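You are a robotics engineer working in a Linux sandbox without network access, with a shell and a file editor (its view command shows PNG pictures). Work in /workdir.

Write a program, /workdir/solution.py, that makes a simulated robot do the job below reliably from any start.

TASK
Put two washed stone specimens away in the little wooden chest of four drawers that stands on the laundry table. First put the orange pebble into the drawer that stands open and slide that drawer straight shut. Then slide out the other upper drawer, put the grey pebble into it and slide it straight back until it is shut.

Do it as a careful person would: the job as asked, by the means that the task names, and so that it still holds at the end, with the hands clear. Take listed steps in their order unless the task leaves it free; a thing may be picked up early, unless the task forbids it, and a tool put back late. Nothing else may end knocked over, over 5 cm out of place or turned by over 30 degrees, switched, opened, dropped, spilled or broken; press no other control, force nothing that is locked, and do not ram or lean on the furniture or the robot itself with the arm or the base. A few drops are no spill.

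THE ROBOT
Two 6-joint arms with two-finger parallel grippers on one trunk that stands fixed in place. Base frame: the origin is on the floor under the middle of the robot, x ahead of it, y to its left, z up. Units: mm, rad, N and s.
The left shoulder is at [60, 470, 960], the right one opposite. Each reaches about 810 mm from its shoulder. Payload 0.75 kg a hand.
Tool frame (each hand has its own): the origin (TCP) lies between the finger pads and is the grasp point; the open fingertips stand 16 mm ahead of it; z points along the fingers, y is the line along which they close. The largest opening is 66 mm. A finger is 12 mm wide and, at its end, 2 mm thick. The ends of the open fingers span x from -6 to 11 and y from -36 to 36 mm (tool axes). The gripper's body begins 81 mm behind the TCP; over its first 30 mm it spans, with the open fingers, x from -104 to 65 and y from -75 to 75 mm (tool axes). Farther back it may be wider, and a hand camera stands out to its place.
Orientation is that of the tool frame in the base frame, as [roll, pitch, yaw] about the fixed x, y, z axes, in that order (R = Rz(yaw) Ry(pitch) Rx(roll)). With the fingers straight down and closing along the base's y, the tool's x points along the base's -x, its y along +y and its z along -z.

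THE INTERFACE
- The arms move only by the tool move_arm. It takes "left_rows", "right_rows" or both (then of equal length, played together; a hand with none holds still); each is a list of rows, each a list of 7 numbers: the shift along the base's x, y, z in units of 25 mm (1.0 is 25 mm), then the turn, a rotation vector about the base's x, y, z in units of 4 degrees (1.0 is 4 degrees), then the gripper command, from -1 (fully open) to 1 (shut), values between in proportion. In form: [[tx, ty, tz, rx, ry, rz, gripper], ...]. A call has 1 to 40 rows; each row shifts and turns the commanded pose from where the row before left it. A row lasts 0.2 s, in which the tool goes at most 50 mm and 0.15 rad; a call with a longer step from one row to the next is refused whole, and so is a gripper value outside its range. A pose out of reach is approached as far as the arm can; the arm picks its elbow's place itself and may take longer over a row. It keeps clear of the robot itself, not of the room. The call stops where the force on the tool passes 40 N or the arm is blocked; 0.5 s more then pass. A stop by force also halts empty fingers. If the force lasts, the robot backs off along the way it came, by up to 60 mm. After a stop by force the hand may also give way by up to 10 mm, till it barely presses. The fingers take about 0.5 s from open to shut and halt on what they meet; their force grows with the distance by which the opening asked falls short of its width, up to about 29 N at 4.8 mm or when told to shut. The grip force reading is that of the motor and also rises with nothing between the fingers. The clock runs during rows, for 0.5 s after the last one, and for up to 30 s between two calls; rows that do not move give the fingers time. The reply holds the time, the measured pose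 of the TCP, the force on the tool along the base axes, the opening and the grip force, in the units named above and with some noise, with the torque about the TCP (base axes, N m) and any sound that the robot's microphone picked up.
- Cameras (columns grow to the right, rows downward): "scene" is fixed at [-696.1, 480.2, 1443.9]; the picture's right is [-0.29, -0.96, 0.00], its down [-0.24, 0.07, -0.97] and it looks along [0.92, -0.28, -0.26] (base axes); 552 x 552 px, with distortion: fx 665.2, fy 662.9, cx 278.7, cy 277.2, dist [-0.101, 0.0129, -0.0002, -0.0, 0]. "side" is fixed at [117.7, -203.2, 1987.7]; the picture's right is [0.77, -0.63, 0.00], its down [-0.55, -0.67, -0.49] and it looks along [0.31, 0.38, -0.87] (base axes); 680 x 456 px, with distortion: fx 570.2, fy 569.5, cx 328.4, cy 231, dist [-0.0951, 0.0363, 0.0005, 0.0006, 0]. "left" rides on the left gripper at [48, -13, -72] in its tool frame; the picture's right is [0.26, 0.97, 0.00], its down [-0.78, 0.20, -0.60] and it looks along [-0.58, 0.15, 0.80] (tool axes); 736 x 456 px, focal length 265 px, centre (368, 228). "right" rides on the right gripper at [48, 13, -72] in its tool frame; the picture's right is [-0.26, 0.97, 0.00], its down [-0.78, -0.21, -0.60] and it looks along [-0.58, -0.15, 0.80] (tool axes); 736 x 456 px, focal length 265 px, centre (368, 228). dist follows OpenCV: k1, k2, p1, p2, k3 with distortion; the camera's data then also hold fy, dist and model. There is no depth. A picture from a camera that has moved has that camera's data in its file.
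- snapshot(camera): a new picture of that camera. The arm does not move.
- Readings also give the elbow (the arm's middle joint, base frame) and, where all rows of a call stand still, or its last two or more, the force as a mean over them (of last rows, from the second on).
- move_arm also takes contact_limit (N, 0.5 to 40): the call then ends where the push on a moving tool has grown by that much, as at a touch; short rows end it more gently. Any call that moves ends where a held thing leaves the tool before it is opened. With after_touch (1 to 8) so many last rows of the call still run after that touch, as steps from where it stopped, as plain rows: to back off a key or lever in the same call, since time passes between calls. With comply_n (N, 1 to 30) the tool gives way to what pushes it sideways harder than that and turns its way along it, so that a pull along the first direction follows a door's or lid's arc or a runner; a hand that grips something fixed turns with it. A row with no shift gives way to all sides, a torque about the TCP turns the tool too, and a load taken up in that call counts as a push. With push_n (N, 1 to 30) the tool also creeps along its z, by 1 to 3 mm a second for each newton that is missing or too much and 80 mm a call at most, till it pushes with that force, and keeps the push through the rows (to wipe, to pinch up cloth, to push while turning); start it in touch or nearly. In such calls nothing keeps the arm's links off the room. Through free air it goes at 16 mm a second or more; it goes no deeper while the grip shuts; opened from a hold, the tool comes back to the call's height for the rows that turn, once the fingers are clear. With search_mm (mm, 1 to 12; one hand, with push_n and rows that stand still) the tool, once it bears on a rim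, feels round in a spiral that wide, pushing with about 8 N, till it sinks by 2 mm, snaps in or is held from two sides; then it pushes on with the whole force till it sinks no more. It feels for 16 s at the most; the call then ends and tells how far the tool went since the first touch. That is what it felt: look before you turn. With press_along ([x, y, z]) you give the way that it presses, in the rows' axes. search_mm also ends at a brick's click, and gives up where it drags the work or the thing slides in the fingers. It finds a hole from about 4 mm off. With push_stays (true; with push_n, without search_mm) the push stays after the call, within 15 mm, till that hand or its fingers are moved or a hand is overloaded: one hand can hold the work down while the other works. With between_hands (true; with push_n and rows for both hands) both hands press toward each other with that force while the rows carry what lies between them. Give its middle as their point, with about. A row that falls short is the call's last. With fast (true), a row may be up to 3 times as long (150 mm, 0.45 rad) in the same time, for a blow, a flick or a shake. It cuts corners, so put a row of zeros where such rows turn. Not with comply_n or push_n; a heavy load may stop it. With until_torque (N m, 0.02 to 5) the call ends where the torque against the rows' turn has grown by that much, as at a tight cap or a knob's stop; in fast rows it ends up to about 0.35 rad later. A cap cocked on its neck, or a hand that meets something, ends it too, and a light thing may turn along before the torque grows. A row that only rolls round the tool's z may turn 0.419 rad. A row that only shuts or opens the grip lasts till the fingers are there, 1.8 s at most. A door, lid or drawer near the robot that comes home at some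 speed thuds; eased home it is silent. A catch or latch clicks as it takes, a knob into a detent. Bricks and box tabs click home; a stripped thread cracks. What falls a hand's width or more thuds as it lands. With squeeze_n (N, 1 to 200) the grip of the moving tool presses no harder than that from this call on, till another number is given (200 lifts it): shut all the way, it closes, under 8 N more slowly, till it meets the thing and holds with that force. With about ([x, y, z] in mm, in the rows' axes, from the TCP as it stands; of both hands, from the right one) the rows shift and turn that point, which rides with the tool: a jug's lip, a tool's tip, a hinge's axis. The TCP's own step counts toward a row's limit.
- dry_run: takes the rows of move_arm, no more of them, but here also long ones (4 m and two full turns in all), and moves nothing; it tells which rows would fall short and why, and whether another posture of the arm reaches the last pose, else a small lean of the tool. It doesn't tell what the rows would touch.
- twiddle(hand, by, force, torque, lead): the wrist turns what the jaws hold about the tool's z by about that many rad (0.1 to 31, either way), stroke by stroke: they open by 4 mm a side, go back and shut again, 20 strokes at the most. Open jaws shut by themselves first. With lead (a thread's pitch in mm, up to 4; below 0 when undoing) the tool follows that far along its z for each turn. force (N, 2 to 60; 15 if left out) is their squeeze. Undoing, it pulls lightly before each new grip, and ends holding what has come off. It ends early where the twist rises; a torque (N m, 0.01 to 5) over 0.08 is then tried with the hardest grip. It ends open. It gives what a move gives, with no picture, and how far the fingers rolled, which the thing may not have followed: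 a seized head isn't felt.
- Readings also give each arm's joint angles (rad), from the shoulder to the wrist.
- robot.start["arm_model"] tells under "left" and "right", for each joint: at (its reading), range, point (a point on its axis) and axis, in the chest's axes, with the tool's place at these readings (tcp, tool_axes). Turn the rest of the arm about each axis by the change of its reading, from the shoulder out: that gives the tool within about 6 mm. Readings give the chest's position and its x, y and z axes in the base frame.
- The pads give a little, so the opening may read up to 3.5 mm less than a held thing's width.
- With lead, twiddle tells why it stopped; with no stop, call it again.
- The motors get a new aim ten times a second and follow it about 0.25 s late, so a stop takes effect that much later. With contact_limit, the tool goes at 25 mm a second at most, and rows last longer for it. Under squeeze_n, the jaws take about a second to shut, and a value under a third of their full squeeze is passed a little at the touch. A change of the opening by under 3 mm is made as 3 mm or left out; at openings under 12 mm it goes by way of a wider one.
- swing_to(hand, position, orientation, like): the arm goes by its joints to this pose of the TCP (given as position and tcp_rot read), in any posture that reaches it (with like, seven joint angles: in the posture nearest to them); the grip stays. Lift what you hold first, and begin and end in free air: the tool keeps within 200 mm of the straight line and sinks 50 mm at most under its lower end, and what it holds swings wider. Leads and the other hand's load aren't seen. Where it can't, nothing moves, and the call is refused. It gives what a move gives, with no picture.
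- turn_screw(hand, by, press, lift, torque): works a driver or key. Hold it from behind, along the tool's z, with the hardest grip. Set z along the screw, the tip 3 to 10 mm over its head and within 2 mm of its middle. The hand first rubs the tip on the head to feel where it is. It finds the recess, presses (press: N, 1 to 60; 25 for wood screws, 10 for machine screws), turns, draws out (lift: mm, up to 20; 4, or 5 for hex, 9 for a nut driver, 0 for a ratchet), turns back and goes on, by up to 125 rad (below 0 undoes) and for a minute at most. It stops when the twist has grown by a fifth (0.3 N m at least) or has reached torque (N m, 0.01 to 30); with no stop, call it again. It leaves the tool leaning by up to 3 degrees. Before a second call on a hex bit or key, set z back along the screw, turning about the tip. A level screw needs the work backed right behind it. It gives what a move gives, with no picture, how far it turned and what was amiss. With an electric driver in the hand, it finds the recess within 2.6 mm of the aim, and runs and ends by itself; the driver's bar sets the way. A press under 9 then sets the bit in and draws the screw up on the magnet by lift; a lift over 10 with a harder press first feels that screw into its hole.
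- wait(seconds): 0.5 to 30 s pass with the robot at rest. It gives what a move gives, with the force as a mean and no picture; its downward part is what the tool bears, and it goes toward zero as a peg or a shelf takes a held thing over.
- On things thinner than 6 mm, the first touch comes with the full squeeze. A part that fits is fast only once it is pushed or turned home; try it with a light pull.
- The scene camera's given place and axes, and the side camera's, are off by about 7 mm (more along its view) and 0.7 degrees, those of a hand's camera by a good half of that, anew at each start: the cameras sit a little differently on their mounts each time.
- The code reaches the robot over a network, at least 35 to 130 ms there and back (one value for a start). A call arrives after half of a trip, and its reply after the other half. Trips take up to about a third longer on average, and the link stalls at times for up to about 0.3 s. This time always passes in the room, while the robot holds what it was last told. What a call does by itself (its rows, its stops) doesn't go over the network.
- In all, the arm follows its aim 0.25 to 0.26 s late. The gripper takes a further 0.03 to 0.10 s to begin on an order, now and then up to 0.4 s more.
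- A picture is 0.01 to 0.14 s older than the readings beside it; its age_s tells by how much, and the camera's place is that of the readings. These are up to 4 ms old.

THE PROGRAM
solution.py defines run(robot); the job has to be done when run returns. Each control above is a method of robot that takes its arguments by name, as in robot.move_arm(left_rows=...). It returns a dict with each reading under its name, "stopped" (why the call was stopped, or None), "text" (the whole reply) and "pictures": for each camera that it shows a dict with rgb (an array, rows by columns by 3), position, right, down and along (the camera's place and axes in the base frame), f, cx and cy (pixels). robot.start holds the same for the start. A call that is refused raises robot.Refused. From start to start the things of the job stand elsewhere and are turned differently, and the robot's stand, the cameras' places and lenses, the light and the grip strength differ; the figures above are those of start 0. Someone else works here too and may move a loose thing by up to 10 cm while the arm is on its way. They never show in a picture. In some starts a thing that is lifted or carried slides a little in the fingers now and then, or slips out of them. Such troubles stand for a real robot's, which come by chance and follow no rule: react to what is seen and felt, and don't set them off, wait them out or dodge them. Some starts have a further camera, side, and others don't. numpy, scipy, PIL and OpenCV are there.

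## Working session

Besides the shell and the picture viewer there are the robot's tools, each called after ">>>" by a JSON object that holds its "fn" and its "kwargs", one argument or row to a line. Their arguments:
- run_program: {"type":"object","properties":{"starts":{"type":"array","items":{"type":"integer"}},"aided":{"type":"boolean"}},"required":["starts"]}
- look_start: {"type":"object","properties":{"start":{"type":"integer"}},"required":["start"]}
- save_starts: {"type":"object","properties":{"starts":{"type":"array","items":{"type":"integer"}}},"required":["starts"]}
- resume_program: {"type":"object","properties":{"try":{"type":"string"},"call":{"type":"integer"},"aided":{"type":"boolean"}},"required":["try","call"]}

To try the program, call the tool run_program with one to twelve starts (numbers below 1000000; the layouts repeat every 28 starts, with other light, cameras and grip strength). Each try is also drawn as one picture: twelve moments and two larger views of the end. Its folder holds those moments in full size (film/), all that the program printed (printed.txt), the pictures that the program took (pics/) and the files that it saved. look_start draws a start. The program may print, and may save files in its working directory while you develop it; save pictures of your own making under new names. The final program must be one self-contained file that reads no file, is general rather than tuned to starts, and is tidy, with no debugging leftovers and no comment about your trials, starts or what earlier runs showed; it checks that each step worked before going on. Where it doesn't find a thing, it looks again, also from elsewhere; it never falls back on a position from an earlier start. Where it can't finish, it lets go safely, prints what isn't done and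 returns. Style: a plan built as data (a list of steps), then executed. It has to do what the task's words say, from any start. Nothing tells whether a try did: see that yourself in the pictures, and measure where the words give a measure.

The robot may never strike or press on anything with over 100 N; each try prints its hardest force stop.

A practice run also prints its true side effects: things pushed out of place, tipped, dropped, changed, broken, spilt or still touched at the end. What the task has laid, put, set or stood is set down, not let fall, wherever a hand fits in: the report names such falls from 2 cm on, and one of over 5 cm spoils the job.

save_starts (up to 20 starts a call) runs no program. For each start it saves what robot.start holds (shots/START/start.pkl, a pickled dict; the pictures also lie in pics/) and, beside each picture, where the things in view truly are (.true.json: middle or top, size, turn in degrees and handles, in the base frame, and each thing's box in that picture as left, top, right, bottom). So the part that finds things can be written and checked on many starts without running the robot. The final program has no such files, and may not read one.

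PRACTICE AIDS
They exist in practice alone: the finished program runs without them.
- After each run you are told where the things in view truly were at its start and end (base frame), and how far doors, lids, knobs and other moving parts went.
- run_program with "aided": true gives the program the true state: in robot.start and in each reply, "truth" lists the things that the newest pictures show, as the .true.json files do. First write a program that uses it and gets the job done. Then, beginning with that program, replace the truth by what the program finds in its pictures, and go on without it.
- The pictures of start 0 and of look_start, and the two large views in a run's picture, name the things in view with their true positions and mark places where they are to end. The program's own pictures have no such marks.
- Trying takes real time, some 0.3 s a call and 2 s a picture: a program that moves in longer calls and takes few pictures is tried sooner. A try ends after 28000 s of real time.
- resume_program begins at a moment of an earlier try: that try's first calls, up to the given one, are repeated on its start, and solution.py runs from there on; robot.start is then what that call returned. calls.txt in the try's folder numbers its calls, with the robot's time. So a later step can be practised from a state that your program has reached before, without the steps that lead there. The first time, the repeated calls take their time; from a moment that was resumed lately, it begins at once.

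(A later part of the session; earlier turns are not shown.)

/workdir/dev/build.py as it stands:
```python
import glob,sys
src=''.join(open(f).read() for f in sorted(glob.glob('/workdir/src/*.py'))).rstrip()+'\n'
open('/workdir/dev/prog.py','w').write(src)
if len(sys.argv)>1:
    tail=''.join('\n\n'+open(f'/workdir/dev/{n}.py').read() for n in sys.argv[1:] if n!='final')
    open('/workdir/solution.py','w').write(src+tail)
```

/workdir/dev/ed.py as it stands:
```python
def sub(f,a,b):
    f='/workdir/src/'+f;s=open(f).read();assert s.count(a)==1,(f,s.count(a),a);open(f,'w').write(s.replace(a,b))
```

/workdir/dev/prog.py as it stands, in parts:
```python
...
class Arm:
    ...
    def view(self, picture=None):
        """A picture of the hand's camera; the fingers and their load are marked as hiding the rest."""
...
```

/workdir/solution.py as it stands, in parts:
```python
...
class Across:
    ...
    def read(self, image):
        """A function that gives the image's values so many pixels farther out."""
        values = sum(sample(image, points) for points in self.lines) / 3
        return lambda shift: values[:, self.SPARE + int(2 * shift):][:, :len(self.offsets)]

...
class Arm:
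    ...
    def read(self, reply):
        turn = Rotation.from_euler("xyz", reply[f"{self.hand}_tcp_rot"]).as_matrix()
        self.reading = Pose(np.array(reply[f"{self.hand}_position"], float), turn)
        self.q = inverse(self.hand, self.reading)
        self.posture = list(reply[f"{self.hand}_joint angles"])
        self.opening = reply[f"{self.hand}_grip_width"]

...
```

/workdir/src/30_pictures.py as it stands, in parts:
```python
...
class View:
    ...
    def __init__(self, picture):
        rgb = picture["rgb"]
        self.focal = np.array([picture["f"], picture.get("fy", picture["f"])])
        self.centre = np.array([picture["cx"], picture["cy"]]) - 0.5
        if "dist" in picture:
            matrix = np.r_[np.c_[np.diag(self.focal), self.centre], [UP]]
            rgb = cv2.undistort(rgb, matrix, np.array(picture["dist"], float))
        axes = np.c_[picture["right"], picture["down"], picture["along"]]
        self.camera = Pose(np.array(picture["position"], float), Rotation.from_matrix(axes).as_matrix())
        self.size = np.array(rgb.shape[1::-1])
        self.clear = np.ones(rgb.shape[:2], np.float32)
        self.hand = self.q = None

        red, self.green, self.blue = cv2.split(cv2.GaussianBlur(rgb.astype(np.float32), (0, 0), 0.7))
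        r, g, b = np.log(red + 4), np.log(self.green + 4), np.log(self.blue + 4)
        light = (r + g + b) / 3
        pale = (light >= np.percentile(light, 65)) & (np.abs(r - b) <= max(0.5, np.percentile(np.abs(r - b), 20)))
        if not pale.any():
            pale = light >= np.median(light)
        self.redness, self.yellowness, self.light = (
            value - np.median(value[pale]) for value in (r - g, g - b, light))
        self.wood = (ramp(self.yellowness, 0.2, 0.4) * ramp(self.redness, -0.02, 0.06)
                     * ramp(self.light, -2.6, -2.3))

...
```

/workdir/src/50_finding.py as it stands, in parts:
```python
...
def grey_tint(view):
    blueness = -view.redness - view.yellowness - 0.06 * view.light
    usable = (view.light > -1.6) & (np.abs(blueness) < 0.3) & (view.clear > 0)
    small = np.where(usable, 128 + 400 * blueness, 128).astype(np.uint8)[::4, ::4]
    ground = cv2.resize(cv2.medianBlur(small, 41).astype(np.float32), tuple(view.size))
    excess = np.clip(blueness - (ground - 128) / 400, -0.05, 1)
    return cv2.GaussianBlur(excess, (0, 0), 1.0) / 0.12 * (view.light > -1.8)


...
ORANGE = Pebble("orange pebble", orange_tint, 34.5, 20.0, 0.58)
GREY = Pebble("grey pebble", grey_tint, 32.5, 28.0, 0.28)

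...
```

```bash
cd /workdir && cat src/10_geometry.py src/20_model.py src/70_arm.py
```

```text
"""Put the orange and the grey pebble away in the upper drawers of the little chest.

Lengths are in mm and angles in rad. The chest's frame has its origin on the table under the
middle of the front, x into the chest, y to the left and z up.
"""
from contextlib import contextmanager, suppress
from dataclasses import dataclass
from itertools import product
from typing import NamedTuple

import cv2
import numpy as np
from scipy.spatial import cKDTree
from scipy.spatial.transform import Rotation

# ------------------------------------------------------------------------------------ geometry

X_AXIS, Y_AXIS, UP = np.eye(3)


class Trouble(Exception):
    """A step cannot be done."""


class Missing(Trouble):
    """A pebble is nowhere on the table."""


def unit(vector):
    return np.asarray(vector, float) / np.linalg.norm(vector)


def rotation(vector):
    return cv2.Rodrigues(np.asarray(vector, float))[0]


def rotation_vector(matrix):
    return Rotation.from_matrix(matrix).as_rotvec()


def corners(xs, ys, zs):
    return np.array(list(product(xs, ys, zs)), float)


class Pose(NamedTuple):
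    p: np.ndarray
    R: np.ndarray

    def __matmul__(self, other):
        return Pose(self.p + self.R @ other.p, self.R @ other.R)

    def inverse(self):
        return Pose(-self.R.T @ self.p, self.R.T)

    def outer(self, points):
        """Points of this frame, in the frame around it."""
        return np.asarray(points, float) @ self.R.T + self.p

    def inner(self, points):
        """Points of the frame around, in this frame."""
        return (np.asarray(points, float) - self.p) @ self.R

    def shifted(self, shift):
        return Pose(self.p + shift, self.R)

    def nudged(self, change):
        return Pose(self.p + change[:3], rotation(change[3:6]) @ self.R)

    def change_to(self, other):
        return np.r_[other.p - self.p, rotation_vector(other.R @ self.R.T)]


def line(start, end, step, turn_step=0.1):
    """Evenly spaced poses after start, up to end."""
    change = start.change_to(end)
    count = int(max(np.linalg.norm(change[:3]) / step, np.linalg.norm(change[3:]) / turn_step)) + 1
    return [start.nudged(change * (i + 1) / count) for i in range(count)]


def aim(tilt, heading, closing=None):
    """Tool axes with the fingers tilted from straight down toward a heading.

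    The fingers close as nearly as they can along the level direction at the angle closing,
    which by default lies across the heading.
    """
    closing = heading + np.pi / 2 if closing is None else closing
    z = np.array([np.sin(tilt) * np.cos(heading), np.sin(tilt) * np.sin(heading), -np.cos(tilt)])
    y = np.array([np.cos(closing), np.sin(closing), 0.0])
    y = unit(y - z * (y @ z))
    return np.c_[np.cross(y, z), y, z]


# ------------------------------------------------------------------------------- the robot's build

SIDES = {"left": -1, "right": 1}
UPPER_ARM, FOREARM, HAND = np.array([60.0, 0.0, 300.0]), 300.0, 199.7
JOINT_LOW = np.array([-2.9, -1.7, 0.65, -2.9, 0.2, -2.9])
JOINT_HIGH = np.array([2.9, 1.15, 2.95, 2.9, 2.12, 2.9])
FULL_OPENING = 66.0
FINGERTIP = 16.0


def shoulder(hand):
    return np.array([60.0, -470.0 * SIDES[hand], 960.0])


def forward(hand, q):
    """The tool's pose at the joint angles q, and each joint's axis and a point on it."""
    side = SIDES[hand]
    links = ((side * UP, np.zeros(3)), (Y_AXIS, UPPER_ARM), (Y_AXIS, FOREARM * UP),
             (side * UP, np.zeros(3)), (Y_AXIS, np.zeros(3)), (side * UP, HAND * UP))
    p, R, axes, points = shoulder(hand), np.eye(3), [], []
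    for angle, (axis, link) in zip(q, links):
        axes.append(R @ axis)
        points.append(p)
        R = R @ rotation(axis * angle)
        p = p + R @ link
    return Pose(p, R), np.array(axes), np.array(points)


def inverse(hand, tool):
    """The joint angles that give the tool this pose; the elbow is straight if it is too far."""
    side = SIDES[hand]
    wrist = tool.p - HAND * tool.R[:, 2] - shoulder(hand)
    upper, crook = np.linalg.norm(UPPER_ARM), np.arctan2(UPPER_ARM[0], UPPER_ARM[2])
    waist = np.arctan2(wrist[1], wrist[0])
    bend = np.arccos(np.clip((wrist @ wrist - upper ** 2 - FOREARM ** 2) / (2 * upper * FOREARM), -1, 1))
    lift = (np.arctan2(np.hypot(wrist[0], wrist[1]), wrist[2]) - crook
            - np.arctan2(FOREARM * np.sin(bend), upper + FOREARM * np.cos(bend)))
    M = (rotation(UP * waist) @ rotation(Y_AXIS * (lift + bend + crook))).T @ tool.R
    return np.array([side * waist, lift, bend + crook, side * np.arctan2(M[1, 2], M[0, 2]),
                     np.arccos(np.clip(M[2, 2], -1, 1)), side * np.arctan2(M[2, 1], -M[2, 0])])


def finger_wedge(side, opening, length):
    """Corners of the last part of a finger, in the tool's frame."""
    return np.array([[x, side * (opening / 2 + y), FINGERTIP - s] for s in (0, length)
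                     for x in (-1.55 - 0.361 * s, 8.13 + 0.202 * s)
                     for y in (0.099 * s, 2.05 + 0.435 * s)])


def finger_root(side, opening):
    """Corners of the thick part of a finger, in the tool's frame."""
    outline = ((18, -33), (25, -38), (28, -45), (26, -52), (19, -57), (19, -66), (-24, -62),
               (-26, -48), (-22, -38))
    return np.array([[x, side * (opening / 2 + y), z] for x, z in outline for y in (5.5, 28)])


# ------------------------------------------------------------------------------- the chest's build

TABLE_HEIGHT = 900.0
CHEST_DEPTH, CHEST_HALF_WIDTH, CHEST_HEIGHT = 85.5, 110.0, 149.6
DRAWER_Y = (53.8, -53.8)
DRAWER_HALF_WIDTH, DRAWER_FACE, DRAWER_BOTTOM, DRAWER_RIM = 47.9, -1.9, 76.2, 139.6
DRAWER_ROUNDING, DRAWER_BOTTOM_ROUNDING = 10.8, 6.1
DRAWER_TRAVEL, DRAWER_LENGTH, DRAWER_FLOOR, DRAWER_WALL, TOP_BOARD = 55.0, 71.0, 80.0, 4.5, 6.0
KNOB_RADIUS, KNOB_END, KNOB_HEIGHT, LOWER_KNOB_HEIGHT = 5.5, -17.4, 111.0, 42.6


class Part(NamedTuple):
    points: np.ndarray
    is_knob: bool
    drawer: int


def knob_middle(drawer, opening):
    return np.array([(DRAWER_FACE + KNOB_END) / 2 - opening, DRAWER_Y[drawer], KNOB_HEIGHT])


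def drawer_shell(drawer, opening):
    """Corners of the part of an upper drawer that stands out of the chest."""
    quarter = np.linspace(0, np.pi / 2, 4)
    levels = [(DRAWER_RIM, 0)] + [(DRAWER_BOTTOM + DRAWER_BOTTOM_ROUNDING * (1 - np.sin(a)),
                                   DRAWER_BOTTOM_ROUNDING * (1 - np.cos(a))) for a in quarter]
    points = []
    for (z, inset), side in product(levels, (1, -1)):
        radius = DRAWER_ROUNDING - inset
        points += [[DRAWER_FACE + DRAWER_ROUNDING - radius * np.cos(a) - opening,
                    side * (DRAWER_HALF_WIDTH - DRAWER_ROUNDING + radius * np.sin(a)), z]
                   for a in quarter]
        points.append([12, side * (DRAWER_HALF_WIDTH - inset), z])
    return np.array(points) + DRAWER_Y[drawer] * Y_AXIS


def chest_parts(openings):
    """The chest as convex parts, the body first; drawer is -1 for those that never slide."""
    parts = [Part(corners((0, CHEST_DEPTH), (-CHEST_HALF_WIDTH, CHEST_HALF_WIDTH), (0, CHEST_HEIGHT)),
                  False, -1)]
    circle = np.linspace(0, 2 * np.pi, 14, endpoint=False)
    knob = np.array([[x, KNOB_RADIUS * np.cos(a), KNOB_RADIUS * np.sin(a)]
                     for x in (DRAWER_FACE, KNOB_END) for a in circle])
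    for drawer, (y, opening) in enumerate(zip(DRAWER_Y, openings)):
        if opening > 12:
            parts.append(Part(drawer_shell(drawer, opening), False, drawer))
        parts.append(Part(knob + [-opening, y, KNOB_HEIGHT], True, drawer))
        parts.append(Part(knob + [0, y, LOWER_KNOB_HEIGHT], True, -1))
    return parts


# -------------------------------------------------------------------------------------- the arms

LEAST_PEBBLE_WIDTH = 12.0


def friction_band(hand, q):
    """By how much a command must lead the joints to turn them down (first row) or up."""
    tool, _, points = forward(hand, q)
    lever = np.linalg.norm((tool.p - 100 * tool.R[:, 2] - points[1])[:2])
    return np.array([[-5, 5 - 0.09 * lever, -18, -3, -7, -4], [2, 1, 1, 4, 5, 4]]) / 1000


class Arm:
    """Moves one arm by its true pose, making up for the sag and friction of its joints."""

    def __init__(self, robot, hand, estimate):
        self.robot, self.hand, self.estimate = robot, hand, estimate
        self.read(robot.start)
        self.command, self.goal, self.grip = None, self.q, -1.0
        self.rising = np.zeros(6, int)
        self.learned = np.zeros((2, 6))
        self.low = JOINT_LOW.copy()
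        self.load = self.taken_at = None
        self.parked, self.calibrated = True, False
        self.nominal_mount = self.reading.inverse() @ View(robot.start["pictures"][hand]).camera
        self.mount_match = 0.0
        self.estimate.mounts[hand] = self.nominal_mount

    def read(self, reply):
        turn = Rotation.from_euler("xyz", reply[f"{self.hand}_tcp_rot"]).as_matrix()
        self.reading = Pose(np.array(reply[f"{self.hand}_position"], float), turn)
        self.q = inverse(self.hand, self.reading)
        self.posture = list(reply[f"{self.hand}_joint angles"])
        self.opening = reply[f"{self.hand}_grip_width"]

    @property
    def pose(self):
        return self.estimate.tool(self.hand, self.q)

    def points(self):
        hand = hand_points(self.hand, self.opening)
        return np.r_[hand, self.load.points()] if self.load else hand

    def joints(self, pose):
        return self.estimate.joints(self.hand, pose)

    def reaches(self, *poses, stretch=0.0):
        """Whether the arm gets to these poses, with the elbow by so much straighter than it likes."""
        low = self.low - stretch * np.eye(6)[2]
        return all((between(self.joints(pose), low, JOINT_HIGH) < -0.05).all() for pose in poses)

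    def bearing(self, point):
        x, y, _ = point - shoulder(self.hand)
        return np.arctan2(y, x)

    def view(self, picture=None):
        """A picture of the hand's camera; the fingers and their load are marked as hiding the rest."""
        view = View(picture or self.robot.snapshot(camera=self.hand)["pictures"][self.hand])
        view.hand, view.q = self.hand, inverse(self.hand, view.camera @ self.nominal_mount.inverse())
        if self.mount_match < 0.88 and self.opening > FULL_OPENING - 1:
            mount, match = fit_mount(view, self.opening, self.nominal_mount)
            if match > max(self.mount_match, 0.6):
                self.estimate.mounts[self.hand], self.mount_match = mount, match
        mount = self.estimate.mounts[self.hand]
        for side in (1, -1):
            view.hide(mount.inner(finger_wedge(side, self.opening, 56)))
            view.hide(mount.inner(finger_root(side, self.opening)))
        if self.load:
            view.hide(mount.inner(self.load.points()), grow=15)
        return view

    def align(self):
        """Give the robot an absolute aim, so that it is known what the rows add up from."""
        self.command = forward(self.hand, self.q + friction_band(self.hand, self.q).mean(0))[0]
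        orientation = Rotation.from_matrix(self.command.R).as_euler("xyz").tolist()
        self.read(self.robot.swing_to(hand=self.hand, position=self.command.p.tolist(),
                                      orientation=orientation, like=self.posture))

    def send(self, poses):
        """Play commanded poses as rows."""
        rows = []
        for target in poses:
            for pose in line(self.command, target, 45, 0.14):
                change = self.command.change_to(pose)
                rows.append([*(change[:3] / 25).tolist(), *(np.degrees(change[3:]) / 4).tolist(), self.grip])
                self.command = pose
        for first in range(0, len(rows), 40):
            reply = self.robot.move_arm(**{f"{self.hand}_rows": rows[first:first + 40]})
            self.read(reply)
            dropped = self.load is not None and self.opening < LEAST_PEBBLE_WIDTH
            if reply["stopped"] or dropped:
                self.command, self.goal = self.reading, self.q
                if dropped:
                    self.load = None
                elif self.q[2] < self.low[2] + 0.2:
                    self.low[2] += 0.08  # near full stretch, the joints' friction reads as a great force
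                raise Trouble(f"the {self.hand} hand lost its load" if dropped else reply["stopped"])

    def led(self, q, rising):
        return q + (friction_band(self.hand, q) + self.learned)[rising, range(6)]

    def follow(self, path, free=True):
        """Go through these joint readings, one a row; in free air, learn how the joints trail."""
        if self.command is None:
            self.align()
        aims, standing, turned = [], self.q if free else self.goal, np.zeros(6)
        for q in path:
            rising = np.where(np.abs(q - standing) > 0.0015, q > standing, self.rising).astype(int)
            if not aims and (rising != self.rising).any():
                aims.append(self.led(standing, rising))
            moved = np.where((q > standing) == rising, q, standing)
            turned = np.where(rising == self.rising, turned, 0) + np.abs(moved - standing)
            standing, self.rising = moved, rising
            aims.append(self.led(q, rising))
        self.goal = path[-1]
        self.send([forward(self.hand, q)[0] for q in aims + aims[-1:]])
        if free:
            miss = (self.goal - self.q) * (turned > 0.002)
            miss /= max(1, np.abs(miss).max() / 0.015)
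            self.learned[self.rising, range(6)] += 0.6 * miss
            self.learned[1 - self.rising, range(6)] += 0.2 * miss

    def glide(self, *poses, step=8.0, free=True):
        """Go along straight lines through true poses; in touch with something, go on from the last aim."""
        starts = (self.estimate.tool(self.hand, self.q if free else self.goal),) + poses
        self.follow([self.joints(pose) for start, end in zip(starts, poses)
                     for pose in line(start, end, step, step / 120)], free)

    def sweep(self, *stations):
        """Go by the joints through these joint readings, starting and ending gently."""
        path = []
        for start, end in zip((self.q,) + stations, stations):
            span = np.linalg.norm(forward(self.hand, end)[0].p - forward(self.hand, start)[0].p)
            count = int(max(np.abs(end - start).max() / 0.085, span / 28)) + 2
            path += [start + (end - start) * (1 - np.cos(np.pi * (i + 1) / count)) / 2 for i in range(count)]
        self.follow(path)

    def settle(self, pose):
        """Correct what is left of the way to a true pose in free air."""
        for _ in range(4):
            miss = self.pose.change_to(pose)
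            if max(np.linalg.norm(miss[:3]), 80 * np.linalg.norm(miss[3:])) < 1:
                return
            self.glide(pose)
        if np.linalg.norm(pose.p - self.pose.p) > 8:
            self.learned[:] = 0
            raise Trouble(f"the {self.hand} hand does not get to where it is sent")

    def back_out(self, way):
        """Go along a way that leads out of a tight place, from its nearest pose on, in spite of stops."""
        for _ in range(4):
            nearest = int(np.argmin([np.linalg.norm(pose.p - self.pose.p) for pose in way]))
            with suppress(Trouble):
                return self.glide(*way[min(nearest + 1, len(way) - 1):])
        raise Trouble(f"the {self.hand} hand cannot back out")

    def set_opening(self, opening):
        """Have the fingers go to an opening during the next move."""
        self.grip = float(np.clip(1 - 2 * opening / FULL_OPENING, -1, 1))

    def open_to(self, opening):
        self.set_opening(opening)
        self.send([self.command] * 4)
```

```bash
cd /workdir/dev && cat > e60.py <<'EOF'
from ed import sub
sub('30_pictures.py', """        red, self.green, self.blue = cv2.split(""", """        self.exposed = cv2.GaussianBlur(rgb.max(2).astype(np.float32), (0, 0), 0.7) < 250
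        red, self.green, self.blue = cv2.split(""")
sub('50_finding.py', """    blueness = -view.redness - view.yellowness - 0.06 * view.light
    usable = (view.light > -1.6) & (np.abs(blueness) < 0.3) & (view.clear > 0)
    small = np.where(usable, 128 + 400 * blueness, 128).astype(np.uint8)[::4, ::4]
    ground = cv2.resize(cv2.medianBlur(small, 41).astype(np.float32), tuple(view.size))
    excess = np.clip(blueness - (ground - 128) / 400, -0.05, 1)
""", """    blueness = -view.redness - view.yellowness - 0.1 * view.light
    usable = view.exposed & (view.light > -1.6) & (np.abs(blueness) < 0.3) & (view.clear > 0)
    if usable.any():
        blueness -= np.median(blueness[usable])
    small = np.where(usable, np.clip(128 + 400 * blueness, 0, 255), 128).astype(np.uint8)[::4, ::4]
    ground = cv2.resize(cv2.medianBlur(small, 41).astype(np.float32), tuple(view.size))
    excess = np.clip(blueness - (ground - 128) / 400, -0.05, 1) * view.exposed
""")
sub('50_finding.py', 'grey_tint, 32.5, 28.0, 0.28)', 'grey_tint, 32.5, 28.0, 0.33)')
EOF
cat ed.py; python3 e60.py && cd .. && python3 dev/build.py && cd dev && sed -e "s/^VAR=.*/VAR={'now':grey_tint}/" t44.py > t45.py && time python3 t45.py
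```

```text
def sub(f,a,b):
    f='/workdir/src/'+f;s=open(f).read();assert s.count(a)==1,(f,s.count(a),a);open(f,'w').write(s.replace(a,b))
now far 65 [0.69 0.7  0.72 0.84] near [0.34 0.44 0.55 0.8 ] err [2.51 5.76 7.88] false>.2 1 
    []
real	0m16.621s
user	0m15.934s
sys	0m0.994s
```

```bash
cd /workdir && cp -r src dev/src_020 && python3 dev/build.py trace log && python3 -c "import ast;ast.parse(open('solution.py').read())" && cat dev/trace.py dev/log.py
```

```text
import functools as _ft
np.set_printoptions(suppress=True,precision=1,linewidth=200)
_T=open('trace.txt','w');_depth=[0];_job=[None]
def _say(*a):
    j=_job[0];r=j.robot if j else None
    print((f'[{len(r.log):3d} {r.last["clock"]:5.0f}s]' if r else '')+' '*_depth[0],*a,file=_T,flush=True)
def _state():
    E=_job[0].estimate;return f'chest {E.state[:3]} yaw {np.degrees(E.yaw):.1f} o {E.openings}'
def _truth():
    t=_job[0].robot.log[-1][2] if _job[0].robot.log else {}
    t=t.get('truth') if isinstance(t,dict) else None
    return ' TRUE '+' '.join(f"{x['name'][13:24]}:{x.get('now')}" for x in t if x['name'].startswith('little chest upper')) if t else ''
def _brief(x):
    if isinstance(x,Arm): return x.hand
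    if isinstance(x,Pebble): return x.name
    if isinstance(x,Stone): return f'stone{x.centre}{2*np.sqrt(np.abs(np.linalg.eigvalsh(x.shape)))}'
    if isinstance(x,Sighting): return _brief(x.stone)+f's{x.score:.2f}'
    if isinstance(x,Pose): return f'pose{x.p}t{np.degrees(np.arccos(-x.R[2,2])):.0f}'
    if isinstance(x,View): return 'view'
    if isinstance(x,np.ndarray): return str(x) if x.size<4 else 'arr'
    if isinstance(x,(list,tuple)): return '('+' '.join(map(_brief,x))+')' if len(x)<4 else f'[{len(x)}..{_brief(x[-1])}]'
    if isinstance(x,(float,np.floating)): return f'{x:.2f}'
    if isinstance(x,(Job,Estimate)): return ''
    return str(x)
def _wrap(f,pre=False,post=None):
    @_ft.wraps(f)
    def g(*a,**k):
        if a and isinstance(a[0],Job): _job[0]=a[0]
        head=f.__name__+' '+' '.join(map(_brief,a))
        if pre: _say('>',head)
        _depth[0]+=1
        try: out=f(*a,**k)
        except Exception as e: _depth[0]-=1;_say('!',head,repr(e)[:200]);raise
        _depth[0]-=1;_say('<' if pre else '-',head,'=>',_brief(out),post(*a) if post else '')
        return out
    return g
for _n in 'survey_chest stow shut slide_out pick lower_into slide find_pebble find_chest move_aside set_down make_room recover'.split():
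    if hasattr(Job,_n): setattr(Job,_n,_wrap(getattr(Job,_n),True,lambda *a:_state()))
for _n in 'spot lock_chest check_chest measure_drawer move_knob is_filled'.split():
    if hasattr(Job,_n): setattr(Job,_n,_wrap(getattr(Job,_n),False,(lambda *a:_state()+f' dragged {a[0].dragged:.0f}'+_truth()) if _n not in('leads','spot') else None))
for _n in 'plan_grasp plan_press roundness'.split(): globals()[_n]=_wrap(globals()[_n])
def _lag(a,*r):
    return f'lag {a.pose.change_to(a.estimate.tool(a.hand,a.goal))*[1,1,1,57,57,57]} w {a.opening} F {a.robot.last[a.hand+"_ft_force"]} q2 {a.q[2]:.2f}'
Arm.open_to=_wrap(Arm.open_to,False,_lag)
_fo=Arm.follow
def _follow(a,path,free=True):
    _fo(a,path,free)
    if not free or np.abs(a.goal-a.q).max()>.02: _say('- follow',a.hand,'free' if free else 'touch',_lag(a))
Arm.follow=_follow
_fit=Estimate.fit;_counts=[]
def _fit2(E,v,s): r=_fit(E,v,s);_counts.append(r);return r
Estimate.fit=_fit2;_ab=Estimate.absorb
def _ab2(E,views,rivals=None):
    _counts.clear();r=_ab(E,views,rivals);_say('  absorb',r,len(views),max(_counts,key=lambda c:c[0]-c[1],default=None));return r
Estimate.absorb=_ab2
PLAN=[(n,getattr(Job,f.__name__),a) for n,f,a in PLAN]

_pd=plan_descent
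def plan_descent(a,l,d):
    r=_pd(a,l,d)
    if a.load: _say('- descent',a.hand,'fall %.0f'%r[0])
    return r
_note=Job.note
def _note2(j,v): _job[0]=j;return _note(j,v)
Job.note=_note2
import pickle as _pk, time as _tm, traceback as _tb
class _Proxy:
    def __init__(s,r): s._r=r;s.start=r.start;s.Refused=r.Refused;s.log=[];s.last=r.start
    def __getattr__(s,n):
        def f(**k):
            try: out=getattr(s._r,n)(**k)
            except s._r.Refused as e: s.log.append((n,k,('refused',str(e))));print('REFUSED',n,e);raise
            s.log.append((n,k,dict(out)))
            if n!='snapshot': s.last=out
            if out.get('stopped'): print('  STOP call',len(s.log),out['stopped'][:150])
            return out
        return f
_run=run
def run(robot):
    p=_Proxy(robot);t=_tm.time()
    try: _run(p)
    finally:
        _pk.dump((dict(robot.start),p.log),open('log.pkl','wb'));print('real %.0f s'%(_tm.time()-t))
```

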